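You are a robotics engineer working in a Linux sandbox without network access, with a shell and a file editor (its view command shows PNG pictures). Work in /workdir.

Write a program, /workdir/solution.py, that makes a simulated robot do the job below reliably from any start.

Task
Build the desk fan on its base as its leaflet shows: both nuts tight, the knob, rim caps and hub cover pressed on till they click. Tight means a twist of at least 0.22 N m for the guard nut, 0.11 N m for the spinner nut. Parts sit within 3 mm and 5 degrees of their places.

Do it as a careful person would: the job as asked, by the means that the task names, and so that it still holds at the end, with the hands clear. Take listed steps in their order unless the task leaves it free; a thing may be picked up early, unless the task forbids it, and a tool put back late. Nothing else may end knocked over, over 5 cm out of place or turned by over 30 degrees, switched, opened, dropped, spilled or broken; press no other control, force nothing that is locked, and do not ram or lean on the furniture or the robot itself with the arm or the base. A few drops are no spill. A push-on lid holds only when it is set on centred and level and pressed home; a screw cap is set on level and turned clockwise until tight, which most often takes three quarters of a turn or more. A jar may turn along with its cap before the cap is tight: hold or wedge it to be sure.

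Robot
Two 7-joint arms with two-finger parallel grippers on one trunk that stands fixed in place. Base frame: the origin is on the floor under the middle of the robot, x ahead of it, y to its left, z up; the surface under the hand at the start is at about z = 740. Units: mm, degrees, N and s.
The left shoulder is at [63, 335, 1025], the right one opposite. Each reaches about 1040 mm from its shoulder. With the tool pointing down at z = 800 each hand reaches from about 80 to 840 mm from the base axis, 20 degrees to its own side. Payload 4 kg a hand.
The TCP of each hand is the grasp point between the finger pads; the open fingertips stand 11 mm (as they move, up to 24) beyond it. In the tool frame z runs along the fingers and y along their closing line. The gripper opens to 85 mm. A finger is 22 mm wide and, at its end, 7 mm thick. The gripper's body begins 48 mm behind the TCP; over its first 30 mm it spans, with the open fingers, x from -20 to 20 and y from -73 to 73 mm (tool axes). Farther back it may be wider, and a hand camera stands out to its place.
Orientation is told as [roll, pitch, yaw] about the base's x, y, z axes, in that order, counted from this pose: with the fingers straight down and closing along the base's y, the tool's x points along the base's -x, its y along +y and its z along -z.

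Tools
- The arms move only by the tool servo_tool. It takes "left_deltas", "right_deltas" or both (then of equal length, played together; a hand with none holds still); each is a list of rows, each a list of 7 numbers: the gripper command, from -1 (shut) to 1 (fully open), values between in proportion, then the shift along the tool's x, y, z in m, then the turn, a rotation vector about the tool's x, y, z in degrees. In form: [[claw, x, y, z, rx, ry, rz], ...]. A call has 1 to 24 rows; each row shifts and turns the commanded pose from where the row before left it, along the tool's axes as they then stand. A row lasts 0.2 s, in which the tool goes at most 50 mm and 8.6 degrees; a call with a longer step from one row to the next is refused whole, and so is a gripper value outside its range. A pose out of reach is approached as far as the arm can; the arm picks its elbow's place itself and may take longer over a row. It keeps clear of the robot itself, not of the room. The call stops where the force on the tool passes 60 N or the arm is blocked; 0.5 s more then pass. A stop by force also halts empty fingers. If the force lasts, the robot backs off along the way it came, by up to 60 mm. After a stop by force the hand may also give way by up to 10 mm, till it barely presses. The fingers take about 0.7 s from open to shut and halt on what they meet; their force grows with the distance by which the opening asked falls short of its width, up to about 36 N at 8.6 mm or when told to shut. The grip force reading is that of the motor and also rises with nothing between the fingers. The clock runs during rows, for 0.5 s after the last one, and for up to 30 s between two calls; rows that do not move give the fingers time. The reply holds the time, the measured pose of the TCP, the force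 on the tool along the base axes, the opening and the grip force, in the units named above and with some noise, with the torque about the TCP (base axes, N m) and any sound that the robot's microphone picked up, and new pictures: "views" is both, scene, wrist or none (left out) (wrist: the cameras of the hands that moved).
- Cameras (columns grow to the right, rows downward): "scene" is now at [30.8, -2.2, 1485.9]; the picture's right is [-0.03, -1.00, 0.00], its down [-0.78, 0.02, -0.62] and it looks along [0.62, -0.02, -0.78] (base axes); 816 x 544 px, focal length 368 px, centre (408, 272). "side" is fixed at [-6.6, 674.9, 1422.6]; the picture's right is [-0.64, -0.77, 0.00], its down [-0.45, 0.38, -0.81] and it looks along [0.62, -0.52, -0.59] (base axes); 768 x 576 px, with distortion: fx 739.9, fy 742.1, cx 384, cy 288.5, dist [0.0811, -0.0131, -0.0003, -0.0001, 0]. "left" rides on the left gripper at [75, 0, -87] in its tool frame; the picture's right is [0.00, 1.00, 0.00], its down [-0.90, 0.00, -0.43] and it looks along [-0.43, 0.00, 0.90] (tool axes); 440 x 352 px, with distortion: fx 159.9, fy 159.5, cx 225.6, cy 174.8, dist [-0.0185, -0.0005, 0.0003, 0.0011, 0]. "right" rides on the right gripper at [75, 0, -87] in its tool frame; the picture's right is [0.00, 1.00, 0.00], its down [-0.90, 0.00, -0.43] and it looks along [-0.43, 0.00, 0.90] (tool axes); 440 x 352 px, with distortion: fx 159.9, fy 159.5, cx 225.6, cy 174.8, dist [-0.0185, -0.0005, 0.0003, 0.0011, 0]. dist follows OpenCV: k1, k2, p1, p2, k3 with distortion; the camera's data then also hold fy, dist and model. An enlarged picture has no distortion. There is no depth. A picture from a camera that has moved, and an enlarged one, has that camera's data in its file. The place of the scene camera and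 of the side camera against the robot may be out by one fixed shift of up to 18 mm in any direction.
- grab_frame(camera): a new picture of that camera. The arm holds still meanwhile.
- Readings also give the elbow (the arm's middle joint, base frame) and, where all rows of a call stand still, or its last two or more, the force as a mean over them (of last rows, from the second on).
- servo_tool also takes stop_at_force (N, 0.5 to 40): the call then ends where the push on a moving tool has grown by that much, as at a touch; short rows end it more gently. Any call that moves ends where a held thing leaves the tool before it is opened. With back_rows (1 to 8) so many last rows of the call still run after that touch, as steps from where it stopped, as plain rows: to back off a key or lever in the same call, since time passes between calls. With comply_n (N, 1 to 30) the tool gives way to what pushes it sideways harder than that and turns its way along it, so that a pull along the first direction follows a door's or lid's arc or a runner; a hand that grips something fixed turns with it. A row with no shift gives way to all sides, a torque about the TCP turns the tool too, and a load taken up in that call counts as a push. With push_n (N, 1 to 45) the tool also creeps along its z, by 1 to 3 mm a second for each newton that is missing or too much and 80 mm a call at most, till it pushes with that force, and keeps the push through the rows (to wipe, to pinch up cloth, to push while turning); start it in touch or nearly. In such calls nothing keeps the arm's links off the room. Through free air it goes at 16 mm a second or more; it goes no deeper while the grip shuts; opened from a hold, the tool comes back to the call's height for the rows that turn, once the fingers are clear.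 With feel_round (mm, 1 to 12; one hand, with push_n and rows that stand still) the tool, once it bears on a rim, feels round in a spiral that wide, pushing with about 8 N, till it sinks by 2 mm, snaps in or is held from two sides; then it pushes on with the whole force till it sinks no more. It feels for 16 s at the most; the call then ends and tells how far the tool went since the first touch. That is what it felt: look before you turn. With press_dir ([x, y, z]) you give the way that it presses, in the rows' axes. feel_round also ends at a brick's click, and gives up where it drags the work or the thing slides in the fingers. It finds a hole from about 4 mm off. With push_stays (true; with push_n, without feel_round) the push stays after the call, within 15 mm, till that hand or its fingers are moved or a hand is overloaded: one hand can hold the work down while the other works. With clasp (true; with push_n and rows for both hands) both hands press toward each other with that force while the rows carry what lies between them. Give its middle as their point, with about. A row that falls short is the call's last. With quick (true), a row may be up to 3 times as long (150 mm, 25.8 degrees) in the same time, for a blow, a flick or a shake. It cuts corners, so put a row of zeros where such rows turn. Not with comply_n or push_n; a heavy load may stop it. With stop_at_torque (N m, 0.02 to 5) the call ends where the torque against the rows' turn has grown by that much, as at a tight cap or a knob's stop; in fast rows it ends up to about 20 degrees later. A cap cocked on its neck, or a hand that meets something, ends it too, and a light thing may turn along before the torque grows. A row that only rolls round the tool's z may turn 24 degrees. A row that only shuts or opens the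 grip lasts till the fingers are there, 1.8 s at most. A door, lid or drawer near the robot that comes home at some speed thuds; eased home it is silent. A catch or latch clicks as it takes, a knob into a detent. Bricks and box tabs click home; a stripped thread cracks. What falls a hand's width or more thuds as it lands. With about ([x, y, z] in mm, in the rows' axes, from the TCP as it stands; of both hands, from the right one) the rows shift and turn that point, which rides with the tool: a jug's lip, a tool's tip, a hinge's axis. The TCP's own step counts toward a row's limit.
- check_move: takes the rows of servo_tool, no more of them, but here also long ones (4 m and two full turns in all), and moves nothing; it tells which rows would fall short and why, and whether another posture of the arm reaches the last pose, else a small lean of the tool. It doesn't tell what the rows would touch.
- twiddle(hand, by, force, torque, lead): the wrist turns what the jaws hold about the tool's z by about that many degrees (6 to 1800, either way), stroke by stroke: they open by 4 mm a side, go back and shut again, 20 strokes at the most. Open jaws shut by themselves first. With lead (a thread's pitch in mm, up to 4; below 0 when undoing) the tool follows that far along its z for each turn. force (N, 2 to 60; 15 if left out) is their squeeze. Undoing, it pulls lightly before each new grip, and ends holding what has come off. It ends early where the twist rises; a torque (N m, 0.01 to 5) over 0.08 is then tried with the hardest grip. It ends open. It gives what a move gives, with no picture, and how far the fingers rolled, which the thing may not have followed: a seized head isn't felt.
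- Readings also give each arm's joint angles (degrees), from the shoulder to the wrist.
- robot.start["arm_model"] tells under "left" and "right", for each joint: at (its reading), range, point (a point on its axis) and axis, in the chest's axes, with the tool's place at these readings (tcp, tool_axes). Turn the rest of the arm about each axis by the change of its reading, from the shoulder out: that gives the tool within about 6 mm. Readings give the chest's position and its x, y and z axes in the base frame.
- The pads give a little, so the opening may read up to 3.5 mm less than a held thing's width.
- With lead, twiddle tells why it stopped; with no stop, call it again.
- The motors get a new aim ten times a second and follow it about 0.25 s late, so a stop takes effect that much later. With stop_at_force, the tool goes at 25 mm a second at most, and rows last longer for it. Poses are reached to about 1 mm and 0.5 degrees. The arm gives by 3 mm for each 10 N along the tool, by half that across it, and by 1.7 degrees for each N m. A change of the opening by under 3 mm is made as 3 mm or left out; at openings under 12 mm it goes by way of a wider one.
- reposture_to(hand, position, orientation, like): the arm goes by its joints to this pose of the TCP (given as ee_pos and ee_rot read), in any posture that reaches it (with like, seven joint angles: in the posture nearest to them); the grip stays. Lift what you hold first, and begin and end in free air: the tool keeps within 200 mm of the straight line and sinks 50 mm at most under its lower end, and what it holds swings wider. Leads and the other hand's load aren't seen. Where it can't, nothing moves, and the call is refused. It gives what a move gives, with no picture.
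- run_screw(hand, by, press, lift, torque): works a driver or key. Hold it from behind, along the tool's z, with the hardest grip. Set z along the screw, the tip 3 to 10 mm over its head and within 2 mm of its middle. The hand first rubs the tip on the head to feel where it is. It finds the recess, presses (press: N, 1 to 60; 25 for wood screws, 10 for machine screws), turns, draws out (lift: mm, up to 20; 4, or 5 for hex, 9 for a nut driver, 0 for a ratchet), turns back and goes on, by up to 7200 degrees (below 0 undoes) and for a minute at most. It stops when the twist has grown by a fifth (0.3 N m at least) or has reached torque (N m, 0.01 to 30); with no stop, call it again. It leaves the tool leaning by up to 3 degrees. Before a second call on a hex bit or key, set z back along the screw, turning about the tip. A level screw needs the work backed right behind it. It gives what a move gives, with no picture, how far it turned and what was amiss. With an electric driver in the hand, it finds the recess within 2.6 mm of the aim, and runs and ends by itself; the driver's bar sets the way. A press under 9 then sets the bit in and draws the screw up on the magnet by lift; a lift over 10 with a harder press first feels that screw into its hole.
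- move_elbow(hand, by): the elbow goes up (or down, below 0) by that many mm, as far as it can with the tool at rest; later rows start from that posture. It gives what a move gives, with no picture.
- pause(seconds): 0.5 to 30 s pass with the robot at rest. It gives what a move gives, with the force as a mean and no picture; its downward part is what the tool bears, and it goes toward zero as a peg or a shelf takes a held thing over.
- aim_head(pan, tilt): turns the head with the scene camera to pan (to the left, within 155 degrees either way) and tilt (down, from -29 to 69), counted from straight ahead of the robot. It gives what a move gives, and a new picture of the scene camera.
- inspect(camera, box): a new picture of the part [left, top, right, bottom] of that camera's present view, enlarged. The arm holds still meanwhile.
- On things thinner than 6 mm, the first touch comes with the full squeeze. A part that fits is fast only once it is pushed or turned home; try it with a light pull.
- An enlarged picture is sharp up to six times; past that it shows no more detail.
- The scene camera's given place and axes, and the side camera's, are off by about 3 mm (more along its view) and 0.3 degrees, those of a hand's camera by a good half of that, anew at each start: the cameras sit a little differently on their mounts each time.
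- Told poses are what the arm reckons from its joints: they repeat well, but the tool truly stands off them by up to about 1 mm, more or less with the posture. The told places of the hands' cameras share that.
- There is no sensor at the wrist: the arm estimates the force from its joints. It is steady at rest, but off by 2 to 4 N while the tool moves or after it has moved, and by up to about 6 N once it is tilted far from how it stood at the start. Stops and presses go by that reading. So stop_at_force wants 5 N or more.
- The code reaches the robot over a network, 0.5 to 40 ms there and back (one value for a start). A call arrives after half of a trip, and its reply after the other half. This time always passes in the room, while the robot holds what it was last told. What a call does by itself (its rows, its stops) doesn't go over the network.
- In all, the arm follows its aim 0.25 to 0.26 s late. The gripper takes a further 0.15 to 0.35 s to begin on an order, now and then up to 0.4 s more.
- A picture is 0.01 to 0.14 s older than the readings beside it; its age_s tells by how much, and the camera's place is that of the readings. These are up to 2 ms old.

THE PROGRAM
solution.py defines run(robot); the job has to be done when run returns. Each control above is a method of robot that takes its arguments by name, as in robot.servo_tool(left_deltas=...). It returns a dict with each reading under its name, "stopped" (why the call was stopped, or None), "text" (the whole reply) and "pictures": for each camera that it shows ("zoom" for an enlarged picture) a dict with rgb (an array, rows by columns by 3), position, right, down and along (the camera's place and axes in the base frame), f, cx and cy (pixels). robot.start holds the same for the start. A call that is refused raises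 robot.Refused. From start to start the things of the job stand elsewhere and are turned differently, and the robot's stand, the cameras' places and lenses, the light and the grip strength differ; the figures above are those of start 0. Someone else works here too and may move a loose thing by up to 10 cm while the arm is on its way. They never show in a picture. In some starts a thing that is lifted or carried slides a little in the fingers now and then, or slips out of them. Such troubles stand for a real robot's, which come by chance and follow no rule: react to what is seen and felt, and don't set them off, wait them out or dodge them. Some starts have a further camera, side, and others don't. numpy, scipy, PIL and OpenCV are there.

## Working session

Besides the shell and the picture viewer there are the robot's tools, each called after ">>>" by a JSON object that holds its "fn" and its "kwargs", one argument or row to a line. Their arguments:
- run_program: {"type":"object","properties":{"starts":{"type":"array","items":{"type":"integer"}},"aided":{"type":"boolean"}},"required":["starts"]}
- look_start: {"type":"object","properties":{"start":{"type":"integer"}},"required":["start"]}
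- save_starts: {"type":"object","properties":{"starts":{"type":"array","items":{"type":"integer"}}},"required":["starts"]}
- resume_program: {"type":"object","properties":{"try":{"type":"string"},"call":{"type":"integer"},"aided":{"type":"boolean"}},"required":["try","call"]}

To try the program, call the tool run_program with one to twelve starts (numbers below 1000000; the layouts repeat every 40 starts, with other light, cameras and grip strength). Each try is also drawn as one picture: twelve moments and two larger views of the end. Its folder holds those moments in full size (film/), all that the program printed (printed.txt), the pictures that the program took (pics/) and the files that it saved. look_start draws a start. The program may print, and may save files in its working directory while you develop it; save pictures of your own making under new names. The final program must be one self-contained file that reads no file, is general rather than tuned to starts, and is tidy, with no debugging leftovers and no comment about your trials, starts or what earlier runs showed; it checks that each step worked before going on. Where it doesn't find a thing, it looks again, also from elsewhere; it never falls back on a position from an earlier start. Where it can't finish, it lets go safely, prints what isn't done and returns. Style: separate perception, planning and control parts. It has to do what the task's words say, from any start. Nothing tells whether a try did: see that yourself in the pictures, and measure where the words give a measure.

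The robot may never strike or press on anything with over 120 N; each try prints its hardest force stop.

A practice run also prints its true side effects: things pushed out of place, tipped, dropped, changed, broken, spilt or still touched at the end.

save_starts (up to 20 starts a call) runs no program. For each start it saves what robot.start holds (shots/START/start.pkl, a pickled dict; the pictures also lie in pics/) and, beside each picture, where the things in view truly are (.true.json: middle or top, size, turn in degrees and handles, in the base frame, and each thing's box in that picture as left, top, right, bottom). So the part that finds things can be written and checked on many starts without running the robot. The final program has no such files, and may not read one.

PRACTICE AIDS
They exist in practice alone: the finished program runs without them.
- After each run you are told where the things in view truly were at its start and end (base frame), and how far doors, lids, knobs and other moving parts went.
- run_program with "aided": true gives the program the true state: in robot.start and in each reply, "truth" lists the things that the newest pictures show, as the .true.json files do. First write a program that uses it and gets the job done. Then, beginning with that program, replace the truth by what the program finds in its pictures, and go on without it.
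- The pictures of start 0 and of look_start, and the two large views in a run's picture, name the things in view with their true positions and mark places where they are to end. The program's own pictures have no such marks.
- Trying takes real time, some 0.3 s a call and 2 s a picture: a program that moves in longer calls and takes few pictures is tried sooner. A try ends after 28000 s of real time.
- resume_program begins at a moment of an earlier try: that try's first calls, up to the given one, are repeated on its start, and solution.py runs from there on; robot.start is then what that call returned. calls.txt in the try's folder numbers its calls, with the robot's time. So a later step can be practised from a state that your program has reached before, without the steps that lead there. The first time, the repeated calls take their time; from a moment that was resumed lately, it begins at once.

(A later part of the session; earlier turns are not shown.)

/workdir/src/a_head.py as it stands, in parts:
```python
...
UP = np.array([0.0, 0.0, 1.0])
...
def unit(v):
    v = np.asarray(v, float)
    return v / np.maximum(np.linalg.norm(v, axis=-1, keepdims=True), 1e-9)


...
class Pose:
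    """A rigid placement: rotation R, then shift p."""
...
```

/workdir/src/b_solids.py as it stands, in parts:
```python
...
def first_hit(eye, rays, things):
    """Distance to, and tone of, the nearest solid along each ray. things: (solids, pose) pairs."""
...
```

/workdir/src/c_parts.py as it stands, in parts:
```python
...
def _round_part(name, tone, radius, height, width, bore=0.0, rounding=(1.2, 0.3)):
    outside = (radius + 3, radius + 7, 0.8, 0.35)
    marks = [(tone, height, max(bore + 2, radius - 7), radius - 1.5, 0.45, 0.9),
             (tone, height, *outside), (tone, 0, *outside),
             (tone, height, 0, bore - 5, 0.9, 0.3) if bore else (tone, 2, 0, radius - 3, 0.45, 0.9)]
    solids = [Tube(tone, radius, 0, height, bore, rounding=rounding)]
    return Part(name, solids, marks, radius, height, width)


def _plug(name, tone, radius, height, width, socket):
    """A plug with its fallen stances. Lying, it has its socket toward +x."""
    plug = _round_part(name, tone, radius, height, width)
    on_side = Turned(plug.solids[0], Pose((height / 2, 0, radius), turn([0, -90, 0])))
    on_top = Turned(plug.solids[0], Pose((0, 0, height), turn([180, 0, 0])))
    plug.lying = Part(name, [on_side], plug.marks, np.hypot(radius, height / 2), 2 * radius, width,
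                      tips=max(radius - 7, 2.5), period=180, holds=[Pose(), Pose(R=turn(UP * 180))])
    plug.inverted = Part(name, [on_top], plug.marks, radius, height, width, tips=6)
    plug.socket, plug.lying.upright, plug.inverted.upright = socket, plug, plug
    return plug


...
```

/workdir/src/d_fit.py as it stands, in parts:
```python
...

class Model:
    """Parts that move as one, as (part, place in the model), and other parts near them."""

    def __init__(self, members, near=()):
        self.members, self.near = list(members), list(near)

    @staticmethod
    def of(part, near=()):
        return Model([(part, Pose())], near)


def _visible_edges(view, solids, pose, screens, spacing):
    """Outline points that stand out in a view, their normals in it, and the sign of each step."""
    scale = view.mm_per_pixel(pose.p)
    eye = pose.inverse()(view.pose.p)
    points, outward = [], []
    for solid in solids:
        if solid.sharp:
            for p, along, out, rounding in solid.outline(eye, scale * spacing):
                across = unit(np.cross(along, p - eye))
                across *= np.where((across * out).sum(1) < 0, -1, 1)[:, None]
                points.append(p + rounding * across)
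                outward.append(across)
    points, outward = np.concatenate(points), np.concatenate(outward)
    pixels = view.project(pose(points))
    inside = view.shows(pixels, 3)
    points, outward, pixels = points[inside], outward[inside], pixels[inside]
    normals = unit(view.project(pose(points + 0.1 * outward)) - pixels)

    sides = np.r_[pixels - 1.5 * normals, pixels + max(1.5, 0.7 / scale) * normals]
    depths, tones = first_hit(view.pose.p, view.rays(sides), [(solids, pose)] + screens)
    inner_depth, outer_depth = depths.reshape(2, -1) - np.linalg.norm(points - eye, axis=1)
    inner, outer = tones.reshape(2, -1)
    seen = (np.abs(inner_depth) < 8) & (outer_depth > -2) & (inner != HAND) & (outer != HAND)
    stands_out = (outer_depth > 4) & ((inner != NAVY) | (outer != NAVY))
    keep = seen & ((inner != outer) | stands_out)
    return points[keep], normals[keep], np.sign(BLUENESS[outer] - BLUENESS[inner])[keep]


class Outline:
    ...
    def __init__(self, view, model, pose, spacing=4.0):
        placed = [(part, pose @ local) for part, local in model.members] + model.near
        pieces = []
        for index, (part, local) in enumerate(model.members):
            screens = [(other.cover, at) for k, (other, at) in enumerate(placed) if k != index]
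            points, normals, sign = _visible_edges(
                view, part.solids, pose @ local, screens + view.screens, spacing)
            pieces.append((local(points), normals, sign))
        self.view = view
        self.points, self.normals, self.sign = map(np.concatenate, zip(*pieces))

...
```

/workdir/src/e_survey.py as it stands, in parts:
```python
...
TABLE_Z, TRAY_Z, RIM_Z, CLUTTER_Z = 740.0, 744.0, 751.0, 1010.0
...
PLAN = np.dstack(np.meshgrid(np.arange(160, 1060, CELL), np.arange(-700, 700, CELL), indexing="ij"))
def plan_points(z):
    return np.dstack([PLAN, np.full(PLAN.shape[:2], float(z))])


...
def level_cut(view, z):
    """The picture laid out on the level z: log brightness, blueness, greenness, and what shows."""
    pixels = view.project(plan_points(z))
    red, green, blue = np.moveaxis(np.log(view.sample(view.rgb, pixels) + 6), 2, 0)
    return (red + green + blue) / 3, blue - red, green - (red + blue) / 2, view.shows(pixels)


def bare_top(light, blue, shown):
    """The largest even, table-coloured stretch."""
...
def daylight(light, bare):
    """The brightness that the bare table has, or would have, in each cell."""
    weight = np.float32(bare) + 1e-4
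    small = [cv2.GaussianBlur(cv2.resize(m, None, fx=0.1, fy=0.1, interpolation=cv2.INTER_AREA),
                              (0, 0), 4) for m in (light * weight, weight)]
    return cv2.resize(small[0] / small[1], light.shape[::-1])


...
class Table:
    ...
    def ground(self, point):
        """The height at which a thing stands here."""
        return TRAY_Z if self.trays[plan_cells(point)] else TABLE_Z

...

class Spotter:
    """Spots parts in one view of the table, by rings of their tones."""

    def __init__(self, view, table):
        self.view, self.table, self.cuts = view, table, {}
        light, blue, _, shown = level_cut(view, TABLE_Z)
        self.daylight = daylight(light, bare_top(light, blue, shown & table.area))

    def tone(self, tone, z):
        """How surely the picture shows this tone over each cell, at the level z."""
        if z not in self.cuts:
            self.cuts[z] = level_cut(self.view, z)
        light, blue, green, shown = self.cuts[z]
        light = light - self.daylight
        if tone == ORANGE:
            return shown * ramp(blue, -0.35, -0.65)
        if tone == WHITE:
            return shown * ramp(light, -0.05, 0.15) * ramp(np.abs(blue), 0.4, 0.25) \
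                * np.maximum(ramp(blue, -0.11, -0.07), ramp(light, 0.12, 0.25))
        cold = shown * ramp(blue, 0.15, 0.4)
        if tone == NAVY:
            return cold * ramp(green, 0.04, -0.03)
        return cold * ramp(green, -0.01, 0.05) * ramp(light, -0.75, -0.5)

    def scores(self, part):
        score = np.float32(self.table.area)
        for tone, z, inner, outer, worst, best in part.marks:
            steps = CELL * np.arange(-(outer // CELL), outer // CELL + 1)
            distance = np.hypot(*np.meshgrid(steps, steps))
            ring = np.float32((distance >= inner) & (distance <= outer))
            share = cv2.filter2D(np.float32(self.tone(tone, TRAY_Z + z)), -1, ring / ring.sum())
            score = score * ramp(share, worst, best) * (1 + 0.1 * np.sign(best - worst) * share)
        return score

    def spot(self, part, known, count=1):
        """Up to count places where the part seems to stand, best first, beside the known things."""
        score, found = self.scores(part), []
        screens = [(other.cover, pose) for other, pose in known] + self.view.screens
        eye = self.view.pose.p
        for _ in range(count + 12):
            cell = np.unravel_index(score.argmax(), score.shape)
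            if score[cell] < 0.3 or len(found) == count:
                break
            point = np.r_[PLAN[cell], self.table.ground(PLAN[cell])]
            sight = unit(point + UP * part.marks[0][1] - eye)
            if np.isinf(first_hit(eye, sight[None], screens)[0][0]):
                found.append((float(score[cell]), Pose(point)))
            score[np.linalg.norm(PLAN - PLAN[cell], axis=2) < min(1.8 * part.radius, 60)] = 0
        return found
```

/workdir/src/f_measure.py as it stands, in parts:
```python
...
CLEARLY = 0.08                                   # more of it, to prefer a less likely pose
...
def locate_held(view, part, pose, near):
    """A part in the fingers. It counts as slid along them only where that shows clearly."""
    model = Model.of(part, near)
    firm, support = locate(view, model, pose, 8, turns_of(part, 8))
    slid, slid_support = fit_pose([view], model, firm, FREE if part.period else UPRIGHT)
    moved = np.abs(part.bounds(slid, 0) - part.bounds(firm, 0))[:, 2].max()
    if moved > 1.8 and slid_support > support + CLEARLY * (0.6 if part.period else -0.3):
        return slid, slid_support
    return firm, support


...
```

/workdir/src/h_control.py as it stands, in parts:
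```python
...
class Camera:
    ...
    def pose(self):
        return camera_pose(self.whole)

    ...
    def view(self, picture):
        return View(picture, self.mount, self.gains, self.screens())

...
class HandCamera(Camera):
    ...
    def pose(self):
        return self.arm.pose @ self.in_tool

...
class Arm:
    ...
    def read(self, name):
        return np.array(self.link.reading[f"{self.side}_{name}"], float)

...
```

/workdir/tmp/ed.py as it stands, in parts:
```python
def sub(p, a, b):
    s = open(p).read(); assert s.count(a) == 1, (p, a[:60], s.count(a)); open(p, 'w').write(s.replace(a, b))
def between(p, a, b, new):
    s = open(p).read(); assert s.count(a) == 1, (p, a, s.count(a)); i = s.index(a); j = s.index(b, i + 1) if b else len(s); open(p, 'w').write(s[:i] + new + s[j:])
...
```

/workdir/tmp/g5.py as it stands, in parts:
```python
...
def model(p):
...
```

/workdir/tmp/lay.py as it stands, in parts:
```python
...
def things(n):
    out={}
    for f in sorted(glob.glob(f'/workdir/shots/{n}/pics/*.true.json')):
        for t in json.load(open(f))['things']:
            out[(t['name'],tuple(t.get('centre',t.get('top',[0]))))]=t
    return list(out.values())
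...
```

```bash
cd /workdir && cat src/z_job.py
```

```text
# ============================================================================
# The job
# ============================================================================

ATTEMPTS = 8
TABLE_CORNERS = np.array([(x, y, TABLE_Z) for x in (250, 880) for y in (-620, 620)])
SPOTTING_ORDER = (REAR_GUARD, DOME, PROPELLER, HUB_COVER, GUARD_NUT, KNOB, SPINNER, RIM_CAP)
SEARCH_STATIONS = np.array([(x, y, TABLE_Z) for y, xs in ((400, (420, 660)), (130, (660, 420)),
                            (-130, (420, 660)), (-400, (660, 420))) for x in xs], float)
PRESS_DEPTHS = range(8, 30, 3)
HARDEST_PRESS = 48.0
STEADYING_PUSH = 15.0


class Job:

    def __init__(self, robot):
        self.link = Link(robot)
        self.arms = [Arm(self.link, side) for side in ("left", "right")]
        self.head = HeadCamera(self.link, "scene")
        self.world = World()
        self.steps, self.pan, self.surveyed = list(LEAFLET), 0, False
        self.clicks_before, self.presses = 0, 0

    def other(self, arm):
        return self.arms[arm is self.arms[0]]

    def nearest_arm(self, point):
        return min(self.arms, key=lambda arm: arm.reach.distance(point))

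    # ---- Looking round

    def overview(self):
        for arm in self.arms:
            arm.park()
        self.head.aim(self.pan, 53)
        picture = self.head.look(TABLE_CORNERS).picture
        self.head.gains = colour_gains(self.head.view(picture),
                                       plan_points(TABLE_Z)[70:290:4, 70:-70:4].reshape(-1, 3))
        return self.head.view(picture)

    def spot_loose(self, view):
        """Takes stock of the parts that are still to be fitted."""
        world = self.world
        spotter, world.loose = Spotter(view, world.table), []
        for part in SPOTTING_ORDER:
            count = sum(step.part is part for step in self.steps)
            world.loose += [Thing(part, pose) for _, pose in spotter.spot(part, world.parts(), count)]

    def survey(self):
        view = self.overview()
        table = Table(view)
        if table.covers(self.world.table):
            self.world.table = table
        try:
            self.find_fan(self.head)
        except Trouble:
            self.watch_fan(self.nearest_arm(self.world.fan.p))
        self.spot_loose(view)

    def search(self, part):
        """Looks for a part all over the table with the hands' cameras."""
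        world = self.world
        for station in SEARCH_STATIONS:
            arm = self.nearest_arm(station)
            self.other(arm).park()
            arm.set_opening(85)
            arm.travel(arm.reach.over(station, TRAVEL_Z))
            spots = Spotter(arm.camera.look(), world.table).spot(part, world.parts(), 2)
            for _, spot in spots:
                view = arm.camera.look(part.bounds(spot, 22))
                pose, support = locate(view, Model.of(part, world.parts()), spot, 18,
                                       turns_of(part, 45))
                if support > ENOUGH:
                    return world.loose.append(Thing(part, pose))

    def find_fan(self, camera, near=()):
        """Measures the fan where it stood, else within a hand's breadth of there."""
        world = self.world
        model = Model(world.built, near)
        for reach, turned in ((10, 4), (130, 40)):
            view = camera.look(world.fan_bounds(reach))
            pose, support = locate(view, model, world.fan, reach, turns_of(BASE, turned))
            if support > ENOUGH:
                world.fan = pose
                return view
        raise Trouble("the fan is not in sight")

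    def watch_fan(self, arm):
        self.other(arm).park()
        arm.travel(arm.reach.over(self.world.fan.p, TRAVEL_Z))
        return self.find_fan(arm.camera)

    # ---- Getting ready

    def find_base(self):
        """Finds the base from the head, then sets the head camera's place right by a hand's."""
        world, head = self.world, self.head
        view = self.overview()
        world.table = Table(view)
        spots = Spotter(view, world.table).spot(BASE, [], 2)
        for _, spot in spots:
            close = head.look(BASE.bounds(spot))
            world.fan, support = locate_base(close, spot)
            if support > ENOUGH:
                break
        else:
            self.pan = 15 if self.pan <= 0 else -15
            raise Trouble("the base is not in sight")
        from_head, _ = fit_pose([close], Model.of(BASE), world.fan, (30, 30, 30, 0.3, 0.3, 4))

        arm = self.nearest_arm(world.fan.p)
        arm.travel(arm.reach.over(world.fan.p, TRAVEL_Z, 90))
        self.balance_colours(arm)
        seen = arm.camera.look(BASE.bounds(world.fan, 30))
        world.fan, support = locate(seen, Model.of(BASE), world.fan, 32, turns_of(BASE, 4))
        if support < ENOUGH:
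            raise Trouble("the base is not where the head camera saw it")
        head.mount = head.mount.shifted((world.fan.p - from_head.p) @ close.told.R)
        view = head.view(view.picture)
        world.table = Table(view)
        self.spot_loose(view)
        self.surveyed = True

    def balance_colours(self, arm):
        bare = plan_points(TABLE_Z)[grown(self.world.table.bare, -20)]
        near = np.linalg.norm(bare - arm.pose.p, axis=1) < 550
        arm.camera.gains = colour_gains(arm.camera.look(), bare[near][::4])

    def draw_base_near(self):
        """Carries the base just clear of the table to where both hands can work on it."""
        world = self.world
        shift = plan_base_shift(world, [arm.reach for arm in self.arms])
        if not shift.any():
            return
        arm, base = self.nearest_arm(world.fan.p), Thing(BASE, world.fan)
        goal = world.fan.p + shift
        self.take(arm, base)
        arm.move(arm.aim.shifted(UP * 9), 3)
        arm.move(arm.aim.shifted(goal - base.pose.p), 10)
        arm.feel(arm.aim.shifted(-UP * 10), step=2)
        world.fan = Pose.level(goal, base.pose.yaw)
        arm.let_go(BASE)
        arm.rise(step=GENTLY)

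    def calibrate(self, arm):
        """Finds how a hand's camera sits, from views of the base from both sides."""
        world, views, places = self.world, [], []
        self.other(arm).park()
        for roll, back in ((90, 0), (-90, 0), (-90, 45)):
            arm.travel(arm.reach.over(world.fan.p, 945, roll) @ Pose((back, 0, 0)))
            if not views:
                self.balance_colours(arm)
            views.append(self.find_fan(arm.camera))
            views.append(arm.camera.look(world.fan(
                [heading(a) * 45 + UP * z for a in range(0, 360, 30) for z in (100, 150)])))
            places.append(world.fan.p)
        if np.ptp(places, axis=0).max() > 10:
            raise Trouble("the base has moved between two pictures")
        arm.camera.mount, world.fan = fit_mount(views, Model.of(BASE), world.fan)

    # ---- Taking a part

    def look_down(self, arm, thing, grip, height):
        """Hovers over a grip and measures the thing there."""
        part = thing.part
        arm.set_opening(part.width + FINGER_ROOM)
        arm.travel(arm.reach.drawn_in(Pose([*grip.p[:2], height], grip.R)))
        view = arm.camera.look(part.bounds(thing.pose, 22))
        model = Model.of(part, [] if part is BASE else self.world.parts(but=thing))
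        pose, support = locate(view, model, thing.pose, 18, turns_of(part, 4 if part is BASE else 45))
        if support < ENOUGH:
            raise Trouble(f"the {part.name} is not where it was")
        thing.pose = Pose.level(np.r_[pose.p[:2], thing.pose.p[2]], pose.yaw)

    def take(self, arm, thing, offset=0.0):
        """Closes the fingers on a thing where it stands."""
        world, part = self.world, thing.part
        self.look_down(arm, thing, plan_grip(world, arm.reach, thing, offset), TRAVEL_Z)
        grip, planned_for = plan_grip(world, arm.reach, thing, offset), thing.pose
        self.look_down(arm, thing, grip, max(HOVER_Z, thing.pose.p[2] + part.height + 48))
        turned = wrap(thing.pose.yaw - planned_for.yaw, part.period) if part.period else 0.0
        grip = Pose.level(thing.pose.p, turned) @ grip.shifted(-planned_for.p)
        arm.move(arm.reach.drawn_in(Pose([*grip.p[:2], arm.aim.p[2]], grip.R)))
        deepest = thing.pose.p[2] + min(part.tips + 8, part.height - 4) + fingertip(part.width)
        if arm.lower(grip, (TOUCH, TOUCH + 3), max(deepest, grip.p[2] + 1.5)):
            arm.move(arm.aim.shifted(UP * 1.0))
        if arm.pose.p[2] > max(deepest, grip.p[2] + 1.5) + 1.5:
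            raise Trouble(f"the fingers met something on their way to the {part.name}")
        arm.grip(0)
        if not arm.holds(part):
            arm.let_go(part)
            raise Trouble(f"the fingers did not get the {part.name}")
        arm.held, arm.grasp = part, expected_grasp(arm.pose, thing)

    def set_down(self, arm):
        """Stands what a hand holds on a clear spot of the table, and lets go."""
        world, part = self.world, arm.held
        arm.rise(step=GENTLY)
        spot = Pose(plan_clear_spot(world, arm.reach, part, arm.pose.p))
        spot = spot @ plan_placing(world, arm.reach, part, arm.grasp, spot)[0]
        tool = spot @ arm.grasp.inverse()
        arm.travel(tool.shifted(UP * 40))
        arm.lower(tool.shifted(-UP * 6), (TOUCH, TOUCH + 3), tool.p[2] + 8)
        arm.let_go(part)
        arm.rise(HOVER_Z, GENTLY)
        world.loose.append(Thing(part, spot))
        return world.loose[-1]

    def fetch(self, arm, thing, step):
        """Lifts a loose part. One that may lie askew on something is first stood level."""
        world = self.world
        for _ in range(2):
            self.take(arm, thing, plan_offset(world, arm.reach, step))
            world.loose.remove(thing)
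            self.clicks_before, self.presses = self.link.clicks, 0
            arm.rise(max(HOVER_Z, arm.aim.p[2] + 60), GENTLY)
            if thing.pose.p[2] < RIM_Z and not world.table.on_edge(thing.part, thing.pose.p):
                return
            thing = self.set_down(arm)
        raise Trouble(f"the {step.part.name} does not stand level")

    # ---- Fitting a part

    def check_grasp(self, arm, view):
        pose, support = locate_held(view, arm.held, arm.pose @ arm.grasp, self.world.fan_parts())
        if support < ENOUGH:
            raise Trouble(f"the {arm.held.name} is not seen in the fingers")
        arm.grasp = arm.pose.inverse() @ pose

    def put_on(self, arm, step):
        """Lowers the held part onto its seat and lets it go there."""
        world, part = self.world, step.part
        turned, _ = plan_placing(world, arm.reach, part, arm.grasp, world.seat(step, step.rest))

        def tool_at(height):
            return world.seat(step, height) @ turned @ arm.grasp.inverse()

        def in_hand():
            return [(part, arm.pose @ arm.grasp)]

        for _ in range(2):
            arm.travel(plan_lookout(arm.reach, part, arm.grasp, tool_at(step.rest)))
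            self.find_fan(arm.camera, in_hand())
            if part.radius > 30:
                self.check_grasp(arm, arm.camera.look(part.bounds(arm.pose @ arm.grasp)))
            else:
                arm.travel(tool_at(step.mouth + 22))
                view = arm.camera.look(np.r_[part.bounds(arm.pose @ arm.grasp),
                                             part.bounds(world.seat(step, step.rest - 12), 14)])
                self.check_grasp(arm, view)
                pose, support = locate(view, Model(world.built, in_hand()), world.fan, 4,
                                       spread=SLIDING)
                if support < ENOUGH:
                    continue
                world.fan = pose
            arm.travel(tool_at(step.mouth + 6))
            seated = tool_at(step.rest + 1.8).p[2]
            arm.lower(tool_at(step.rest - 3), (6, 9), seated, step=2.5)
            if seated < arm.pose.p[2] < tool_at(step.mouth + 3).p[2]:
                arm.feel_round()
                arm.lower(arm.aim.shifted(UP * (seated - 5 - arm.aim.p[2])), (6,), seated, step=2.5)
            if arm.pose.p[2] < seated and arm.holds(part):
                arm.let_go(part)
                arm.rise(TABLE_Z + step.mouth + part.height + 45, GENTLY)
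                return
            arm.rise(step=GENTLY)
        raise Trouble(f"the {part.name} does not go onto its seat")

    def on_seat(self, arm, step):
        """The pose of a step's part if it is on its seat. A guard askew there counts as loose."""
        world, part = self.world, step.part
        if step.clicks and self.clicked():
            return world.seat(step, step.home)
        high = world.seat(step, step.rest)
        if part.radius > 30:
            arm.travel(arm.reach.over(world.fan.p, TRAVEL_Z, yaw=yaw_and_tilt(arm.aim)[0]))
            view = self.find_fan(arm.camera, [(part, high)])
        else:
            arm.travel(arm.reach.over(high.p, high.p[2] + part.height + 65,
                                      yaw=yaw_and_tilt(arm.aim)[0]))
            view = arm.camera.look(part.bounds(high, 25))
            pose, support = locate(view, Model(world.built, [(part, high)]), world.fan, 5,
                                   spread=SLIDING)
            if support > ENOUGH:
                world.fan = pose
            else:
                view = self.find_fan(arm.camera, [(part, high)])
        low, high = world.seat(step, step.home), world.seat(step, step.rest)
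        pose, support = locate_seated(view, part, low, high, world.fan_parts())
        off = pose.p - low.p
        if (support > ENOUGH and np.linalg.norm(off[:2]) < 3 and pose.tilt < 2.5
                and -3 < off[2] < step.rest - step.home + 3):
            return pose
        if support > ENOUGH and part.period:
            world.loose = [thing for thing in world.loose if thing.part is not part]
            world.loose.append(Thing(part, pose))
        return None

    def press(self, arm, step):
        """Presses on a part with shut fingers, harder and harder till it clicks."""
        world = self.world
        top = world.seat(step, step.rest).p + UP * (step.part.height + fingertip(0))
        arm.set_opening(0)
        arm.travel(tool_pose(top + UP * 10, yaw_and_tilt(arm.aim)[0]))
        arm.lower(arm.aim.shifted(-UP * 16), (6, 9), top[2] + 3, step=2)
        touch, clicks = arm.pose, self.link.clicks
        if abs(touch.p[2] - top[2]) > 4:
            raise Trouble(f"the {step.part.name} is not felt on its seat")
        way = plan_press_way(world, arm.reach, step)
        for depth in PRESS_DEPTHS:
            stopped = arm.play(arm.rows_to(touch.shifted(way * depth), 2.5) + arm.still(2))
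            if stopped or self.link.clicks > clicks or arm.push > HARDEST_PRESS:
                break
        arm.play(arm.rows_to(touch.shifted(UP * 2), 4))
        arm.rise(top[2] + 30, GENTLY)

    def steady(self, helper):
        """One hand bears down on the base's plate, so that it does not turn with a nut."""
        self.watch_fan(helper)
        tool = plan_steadying(self.world, helper.reach)
        helper.set_opening(0)
        helper.travel(tool.shifted(UP * 30))
        helper.lower(tool.shifted(-UP * 4), (6, 9), tool.p[2] + 14, step=2)
        if not 0 < helper.pose.p[2] - tool.p[2] + 4 < 20:
            raise Trouble("the base's plate is not felt")
        helper.bear_down(STEADYING_PUSH)

    def screw(self, arm, step, nut):
        """Runs a nut down its thread in long strokes, then tightens it."""
        part = step.part
        tool = tool_pose(nut.p + UP * (part.tips + fingertip(part.width)), arm.stroke_yaw())
        arm.set_opening(part.width + FINGER_ROOM)
        arm.move(Pose(arm.aim.p, tool.R))
        arm.move(Pose([*tool.p[:2], arm.aim.p[2]], tool.R))
        arm.lower(tool, (TOUCH, TOUCH + 3), tool.p[2] + 2)
        if arm.pose.p[2] > tool.p[2] + 2:
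            raise Trouble(f"the fingers do not get round the {part.name}")
        to_go = min(nut.p[2] - TABLE_Z, step.rest) - step.home
        for stroke in range(int(max(to_go - 0.3, 0) / STROKE_FEED)):
            arm.stroke(part.width, STROKE_FEED + (stroke == 0))
        stops = 0
        for _ in range(5):
            if stops < 2:
                stops += arm.twiddle(90 if stops else 540, step.torque)
        arm.let_go(part)
        arm.rise(arm.aim.p[2] + 45, GENTLY)
        if stops < 2:
            raise Trouble(f"the {part.name} does not come tight")

    def clicked(self):
        return self.link.clicks > self.clicks_before

    def press_home(self, arm, step):
        """Makes sure of a push fit: it clicks, or else stays put under the hardest press twice."""
        if not self.clicked():
            self.press(arm, step)
            self.presses += 1
        if not self.clicked() and self.presses < 2:
            raise Trouble(f"the {step.part.name} does not click")

    def loose_part(self, part, again):
        world = self.world
        if again and not world.loose_ones(part):
            self.search(part)
        if not world.loose_ones(part):
            raise Trouble(f"no {part.name} is in sight")
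        return min(world.loose_ones(part), key=lambda t: np.linalg.norm(t.pose.p - world.fan.p))

    def fit(self, step, again):
        """One step of the leaflet. Once tried before, its part may be on its seat already."""
        world, part = self.world, step.part
        arm, pose = self.nearest_arm(world.seat(step, 0).p), None
        if again:
            view = self.watch_fan(arm)
            world.fan, _ = locate_turned(view, Model(world.built), world.fan)
            pose = self.on_seat(arm, step)
        if pose is None:
            thing = self.loose_part(part, again)
            arm = self.nearest_arm(thing.pose.p)
        helper = self.other(arm)
        if step.torque:
            self.steady(helper)
        else:
            helper.park()
        if pose is None:
            self.fetch(arm, thing, step)
            self.put_on(arm, step)
        if step.clicks:
            self.press_home(arm, step)
        pose = self.on_seat(arm, step)
        if pose and step.torque:
            self.screw(arm, step, pose)
            pose = self.on_seat(arm, step)
            arm.park()
            if pose and pose.p[2] > TABLE_Z + step.home + 2:
                raise Trouble(f"the {part.name} is stuck above its seat")
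        if pose is None:
            raise Trouble(f"the {part.name} is not on its seat")
        seat = Pose.level(np.r_[pose.p[:2], TABLE_Z + step.home], pose.yaw)
        world.built.append((part, world.fan.inverse() @ seat))

    # ---- The whole

    def free_hands(self):
        """Puts down what the hands hold, and takes them clear of everything."""
        for arm in sorted(self.arms, key=lambda arm: arm.lean):
            if arm.held is BASE:
                if arm.holds(BASE):
                    arm.feel(arm.aim.shifted(-UP * 10), step=2)
                base = arm.pose @ arm.grasp
                self.world.fan = Pose.level([*base.p[:2], TABLE_Z], base.yaw)
            elif arm.held and arm.holds(arm.held):
                self.set_down(arm)
            if arm.held:
                arm.let_go(arm.held)
            arm.rise(step=GENTLY)
            arm.park()

    def persist(self, action):
        """Tries something several times, with a new look round after each trouble."""
        for attempt in range(ATTEMPTS):
            try:
                if attempt:
                    self.free_hands()
                    if self.surveyed:
                        self.survey()
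                return action(attempt > 0)
            except Trouble as trouble:
                print(f"Trouble: {trouble}.")
        raise Trouble("giving up")

    def build(self):
        self.persist(lambda again: self.find_base())
        self.persist(lambda again: self.draw_base_near())
        for arm in reversed(self.arms):
            self.persist(lambda again: self.calibrate(arm))
        while self.steps:
            self.clicks_before, self.presses = self.link.clicks, 0
            self.persist(lambda again: self.fit(self.steps[0], again))
            print(f"Fitted the {self.steps.pop(0).part.name}.")


def run(robot):
    job = Job(robot)
    try:
        job.build()
    except Trouble:
        print("Not done: " + ", ".join(step.part.name for step in job.steps) + ".")
    for _ in range(3):
        try:
            return job.free_hands()
        except Trouble as trouble:
            print(f"Trouble in taking the hands clear: {trouble}.")
```

```bash
cd /workdir && cat tmp/ed.py tmp/ol.py tmp/h6.py tmp/e30.py mk.sh tr.sh; ls runs | tr '\n' ' '; ls runs/031_start36 | grep state | tr '\n' ' '
```

```text
def sub(p, a, b):
    s = open(p).read(); assert s.count(a) == 1, (p, a[:60], s.count(a)); open(p, 'w').write(s.replace(a, b))
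def between(p, a, b, new):
    s = open(p).read(); assert s.count(a) == 1, (p, a, s.count(a)); i = s.index(a); j = s.index(b, i + 1) if b else len(s); open(p, 'w').write(s[:i] + new + s[j:])
A, B, C, D, E, F, G, H, Z = ('/workdir/src/' + n + '.py' for n in 'a_head b_solids c_parts d_fit e_survey f_measure g_plan h_control z_job'.split())
"""offline loader for trace pkl files"""
import pickle,glob,sys,numpy as np,cv2
sys.path.insert(0,'/workdir/tmp')
exec(''.join(open(f).read() for f in sorted(glob.glob('/workdir/src/[a-z]_*.py')))+open('/workdir/tmp/dbg.py').read())
np.set_printoptions(suppress=True,precision=1,linewidth=200)
PARTS={q.name:q for q in (BASE,*SPOTTING_ORDER)}
def loadv(f):
    d=pickle.load(open(f,'rb')); pic=dict(d['picture']); pic['rgb']=cv2.imdecode(d['png'],1)
    screens=[]
    for h in d['hand']:
        h=Pose(*h)
        if 'tools' in d: k=int(np.argmin([np.linalg.norm(np.array(t)-h.p) for t in d['tools']]))
        else: k=int(h.p[1]<0)
        screens.append((hand_solids(d['widths'][k]),h)); d['side']=k; d['tool']=h
    v=View(pic,Pose(),d['gains'],screens); v.pose=Pose(*d['pose']); d['view']=v
    if 'members' in d:
        d['near']=[(PARTS[n],Pose(p,R)) for n,p,R in d['near']]
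        d['model']=Model([(PARTS[n],Pose(p,R)) for n,p,R in d['members']],d['near']); d['start']=Pose(*d['start']); d['fit']=Pose(*d['fit']); d['part']=d['model'].members[0][0]
    return d
exec(open('/workdir/tmp/ol.py').read())
import collections; R=collections.defaultdict(list)
for f in sorted(glob.glob('/workdir/runs/0[23][19]_start*/o*_locate_held_[rksh]*.pkl')+glob.glob('/workdir/runs/0[23][19]_start*/o*_locate_held_guard*.pkl')):
    d=loadv(f); pose,s=locate_held(d['view'],d['part'],d['start'],d['near']); m=pose.p-d['start'].p
    R[d['part'].name].append(s)
    if abs(m[2])>0.5 or s<0.6:
        t=min(true_poses(d['truth'],d['part']),key=lambda t:np.linalg.norm(t.p-pose.p)); print('  held',f[14:32],d['part'].name,f's {s:.2f} moved',m,'err',pose.p-t.p)
print({n:np.percentile(l,[0,10,50]).round(2).tolist() for n,l in R.items()}); R.clear()
for f in sorted(glob.glob('/workdir/runs/0[23][19]_start*/o*_locate_seated_*.pkl')):
    d=loadv(f); part=d['part']
    if part.period or part is PROPELLER: continue
    step=next(s for s in LEAFLET if s.part is part)
    pose,s=locate_seated(d['view'],part,d['start'],d['start'].shifted(UP*(step.rest-step.home)),d['near'])
    tp=true_poses(d['truth'],part); t=min(tp,key=lambda t:np.linalg.norm(t.p-pose.p)) if tp else Pose(); e=pose.p-t.p
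    if np.linalg.norm(e)<12:
        R[part.name].append((s,e[2]))
        if s<0.62 or abs(e[2])>1.3: print('  seat',f[14:32],part.name,f's {s:.2f} was {d["support"]:.2f} err',e)
    elif s>0.35: print('  ABSENT',f[14:32],part.name,f's {s:.2f}',pose.p-d['start'].p)
print({n:np.percentile(l,[0,10,50,100],axis=0).T.round(2).tolist() for n,l in R.items()})

def keep(view, tag, link, **more):
    pickle.dump(dict(picture={k: v for k, v in view.picture.items() if k != 'rgb'}, png=cv2.imencode('.jpg', view.picture['rgb'], [cv2.IMWRITE_JPEG_QUALITY, 96])[1], pose=(view.pose.p, view.pose.R), gains=view.rgb.sum((0, 1)) / view.picture['rgb'].sum((0, 1)), hand=[(h.p, h.R) for _, h in view.screens], truth=link.reading.get('truth'), widths=[link.reading[k + '_gripper_width'] for k in ('left', 'right')], **more), open(tag + '.pkl', 'wb'))
def run(robot):
    job = Job(robot); link, world = job.link, job.world
    seed = int(abs(robot.start['left_ee_pos'][0]) * 10)
    job.find_base()
    for arm in job.arms: arm.park()
    for arm in job.arms:
        arm.travel(arm.reach.over(np.array([450, np.sign(arm.reach.shoulder[1]) * 250, 0]), 985)); job.balance_colours(arm); arm.park()
    variants = [(215, 45), (215, 15), (60, 45), (60, 20), (30, 20), (170, 0)]
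    k = 0
    for part in (RIM_CAP, RIM_CAP, RIM_CAP, RIM_CAP, KNOB, SPINNER, GUARD_NUT, HUB_COVER):
        k += 1
        try:
            thing = world.loose_ones(part)[0]; arm = job.nearest_arm(thing.pose.p); job.other(arm).park()
            job.take(arm, thing); world.loose.remove(thing)
            h, v = variants[(seed + k) % 6]
            side = np.sign(arm.reach.shoulder[1])
            at = np.array([350 + 30 * (k % 2), side * (-120 + 75 * k if side > 0 else 250), 0.])
            way = unit([-0.3, -side, 0]); z = arm.aim.p[2] - thing.pose.p[2] + TABLE_Z + h
            arm.rise(900, GENTLY)
            arm.move(Pose(np.r_[at[:2], 900] - way * 3 * v, arm.aim.R)); arm.move(Pose([*arm.aim.p[:2], z], arm.aim.R))
            rows = arm.rows_to(arm.aim.shifted(way * 5 * v + UP * .1), max(v, 1) + .1)
            for row in rows[(1 if v else 0):]: row[0] = 1.0
            arm.claw = 1.0; arm.held = None
            arm.play(rows + arm.still(12)); arm.rise()
            arm.travel(arm.reach.over(at, 1040)); arm.camera.look()
            name = TRUE_NAMES.get(part.name, part.name)
            known = [t.pose.p for t in world.loose_ones(part)] + getattr(job, 'done', [])
            ts = [t for t in link.reading['truth'] if t['name'] == name and all(np.linalg.norm(np.array(t['centre'][:2]) - q[:2]) > 12 for q in known)]
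            if not ts: builtins.print(part.name, h, v, 'LOST'); continue
            t = ts[0]; c = np.array(t['centre'], float); job.done = getattr(job, 'done', []) + [c]
            builtins.print(part.name, h, v, 'tilt', t['tilt'], 'went', (c - at)[:2].round(), 'z', c[2])
            if c[2] > 700 and arm.reach.distance(c) < 680 and (t['tilt'] > 20 or k > 4):
                for zz in (985, 840):
                    arm.travel(arm.reach.over(c, zz)); keep(arm.camera.look(part.bounds(Pose([*c[:2], TABLE_Z]), 22)), f'drop{k}_{zz}', link, part=part.name, true=t)
        except (Trouble, IndexError) as e:
            builtins.print(part.name, e); job.free_hands()
    job.free_hands(); keep(job.overview(), 'over', link)
#!/bin/bash
# mk.sh [extra files]: concatenates the sources into solution.py; with extra files also the debug helpers
cd /workdir; if [ -n "$1" ]; then cat src/[a-z]_*.py tmp/dbg.py "$@" > solution.py; else cat src/[a-z]_*.py > solution.py; fi
python3 -m py_compile solution.py
#!/bin/bash
# tr.sh RUN_DIR [from-pattern] [lines]: compact trace
sed -n "/${2:-.}/,\$p" /workdir/runs/$1/trace.txt | grep -v "stroke\|servo_tool [a-z]* touch\|  free \|  push " | sed 's/ cpu .*//; s/  */ /g; s/\[ /[/g; s/_locate//; s/ tilt 0.[01] / /' | cut -c1-170 | head -${3:-60}
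003_start0 004_start0 005_start0 006_start0 007_start12 008_start0 009_start0 010_start0 011_start0 012_start0 013_start0 014_start0 015_start0 016_start0 017_start0 018_start0 019_start0 019_start1 019_start10 019_start11 019_start2 019_start3 019_start4 019_start5 019_start6 019_start7 019_start8 019_start9 020_start0 020_start1 020_start2 021_start0 022_start0 023_start0 024_start0 025_start0 025_start1 025_start3 025_start4 025_start5 025_start6 025_start7 025_start8 026_start8 027_start8 028_start8 029_start1 029_start14 029_start18 029_start2 029_start20 029_start25 029_start27 029_start28 029_start4 029_start8 030_start43 030_start45 030_start46 030_start47 030_start49 030_start50 031_start10 031_start11 031_start12 031_start13 031_start15 031_start16 031_start17 031_start29 031_start30 031_start35 031_start36 031_start9 state_126.pkl.gz state_147.pkl.gz state_195.pkl.gz state_217.pkl.gz state_249.pkl.gz state_254.pkl.gz state_259.pkl.gz state_264.pkl.gz state_269.pkl.gz state_274.pkl.gz state_279.pkl.gz state_284.pkl.gz state_289.pkl.gz state_294.pkl.gz state_55.pkl.gz state_86.pkl.gz 
```

```bash
cd /workdir && cp -r src bak/src_031 && cat > tmp/p1.py <<'EOF'
exec(open('/workdir/tmp/ed.py').read())
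sub(C, "radius, height, width, tips=6)", "radius, height, width)")
# ---- model with parts that may be there
between(D, "class Model:", "def _visible_edges", '''class Model:
    """Parts that move as one, as (part, place in the model). Other parts may hide some of it:
    those near it, and those that may be on it and would move with it."""

    def __init__(self, members, near=(), maybe=()):
        self.members, self.near, self.maybe = list(members), list(near), list(maybe)

    @staticmethod
    def of(part, near=()):
        return Model([(part, Pose())], near)


''')
sub(D, "placed = [(part, pose @ local) for part, local in model.members] + model.near",
       "placed = [(part, pose @ local) for part, local in model.members + model.maybe] + model.near")
# ---- spotting on top of things
between(E, "class Spotter:", "    def tone(self", '''class Spotter:
    """Spots parts in one view of the table, by rings of their tones.

    With a relief (the heights of known things, by cell) it spots them on top of those things.
    """

    def __init__(self, view, table, relief=None):
        self.view, self.table, self.cuts = view, table, {}
        self.relief = np.zeros(PLAN.shape[:2]) if relief is None else relief
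        light, blue, _, shown = level_cut(view, TABLE_Z)
        self.daylight = daylight(light, bare_top(light, blue, shown & table.area))

''')
sub(E, '''shows this tone over each cell, at the level z."""''', '''shows this tone at the height z over each cell."""''')
sub(E, "self.cuts[z] = level_cut(self.view, z)", "self.cuts[z] = level_cut(self.view, np.maximum(self.relief, TRAY_Z) + z)")
sub(E, "np.float32(self.tone(tone, TRAY_Z + z))", "np.float32(self.tone(tone, z))")
sub(E, "np.full(PLAN.shape[:2], float(z))", "np.broadcast_to(z, PLAN.shape[:2])")
between(E, "    def spot(self", None, '''    def _is_new(self, part, point, known):
        """Whether no known thing hides a part at a point, or is what shows there in its tone."""
        eye, top = self.view.pose.p, point + UP * part.marks[0][1]
        sight = unit(top - eye)[None]
        depth, _ = first_hit(eye, sight, [(p.cover, at) for p, at in known] + self.view.screens)
        _, tone = first_hit(eye, sight, [(p.solids, at) for p, at in known])
        clear_for = np.linalg.norm(top - eye) if point[2] > RIM_Z else np.inf
        return depth[0] >= clear_for and tone[0] != part.tone

    def spot(self, part, known, count=1):
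        """Up to count places where the part seems to stand, best first, beside the known things."""
        score, found = self.scores(part), []
        for _ in range(count + 12):
            cell = np.unravel_index(score.argmax(), score.shape)
            if score[cell] < 0.3 or len(found) == count:
                break
            point = np.r_[PLAN[cell], max(self.table.ground(PLAN[cell]), self.relief[cell])]
            if self._is_new(part, point, known):
                found.append(Pose(point))
            score[np.linalg.norm(PLAN - PLAN[cell], axis=2) < min(1.8 * part.radius, 60)] = 0
        return found
''')
sub(F, '''    if moved > 1.8 and slid_support > support + CLEARLY * (0.6 if part.period else -0.3):
''', '''    gain = slid_support - support - (CLEARLY if part.period else 0)
    if moved * (1 + 8 * gain) > 2.4:
''')
EOF
python3 tmp/p1.py && time python3 tmp/h6.py 2>&1 | tail -22
```

```text
  held 029_start8/o080_lo rim cap s 0.57 moved [ 1.8 -2.1 -0. ] err [ 3.2 -1.4 -0.6]
  held 029_start8/o085_lo rim cap s 0.92 moved [-2.7 -0.  -1.5] err [-1.5 -1.7 -1.3]
  held 031_start11/o014_l knob s 0.88 moved [ 0.1 -0.4 -1.7] err [-0.4 -0.1 -2.2]
  held 031_start13/o062_l rim cap s 1.00 moved [-0.4 -0.3  1.8] err [-1.1 -0.5  0.5]
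  held 031_start17/o080_l rim cap s 0.98 moved [-0.6  0.9 -1.8] err [ 0.1  0.5 -1.9]
  held 031_start35/o075_l rim cap s 1.00 moved [-0.5  0.8 -2. ] err [ 0.3  0.4 -2. ]
  held 031_start36/o014_l knob s 1.00 moved [ 0.4 -0.9  3.8] err [ 0.3 -0.9  0.6]
  held 031_start36/o017_l knob s 1.00 moved [-0.6  0.4  3.8] err [-0.1 -0.7  1.4]
  held 031_start36/o059_l spinner nut s 0.49 moved [ 1.4 -4.4  0. ] err [ 1.3 -5.2 10.9]
{'knob': [0.73, 0.88, 0.94], 'guard nut': [0.72, 0.74, 0.8], 'spinner nut': [0.49, 0.81, 0.94], 'rim cap': [0.13, 0.89, 1.0], 'hub cover': [0.57, 0.82, 0.91]}
  seat 029_start14/o059_l spinner nut s 0.17 was 0.22 err [ 4.2 -7.4 -0.1]
  seat 029_start18/o031_l guard nut s 0.77 was 0.81 err [-0.5  0.1  2.3]
  seat 029_start20/o038_l guard nut s 0.78 was 0.82 err [-0.2 -1.3  1.4]
  seat 029_start25/o038_l guard nut s 0.90 was 0.87 err [-0.8  0.2  1.6]
  seat 031_start11/o031_l guard nut s 0.71 was 0.73 err [-0.  -1.3  1.5]
  seat 031_start12/o031_l guard nut s 0.81 was 0.85 err [-0.2 -0.1  1.6]
  seat 031_start13/o052_l spinner nut s 0.79 was 0.49 err [ 0.2  0.3 -1.8]
  seat 031_start30/o031_l guard nut s 0.77 was 0.79 err [-0.  -0.3  1.6]
  seat 031_start30/o050_l spinner nut s 0.94 was 0.89 err [ 0.4 -1.3  1.8]
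  seat 031_start35/o031_l guard nut s 0.88 was 0.85 err [0.1 0.1 1.4]
  seat 031_start36/o044_l guard nut s 0.96 was 0.92 err [-0.3 -0.8  1.5]
{'guard nut': [[0.66, 0.75, 0.85, 0.96], [-0.46, -0.19, 0.52, 2.27]], 'spinner nut': [[0.17, 0.78, 0.93, 1.0], [-1.84, -0.87, -0.11, 1.82]], 'knob': [[0.85, 0.85, 0.85, 0.85], [0.76, 0.76, 0.76, 0.76]]}
real	0m13.345s
user	0m13.379s
sys	0m0.072s
```

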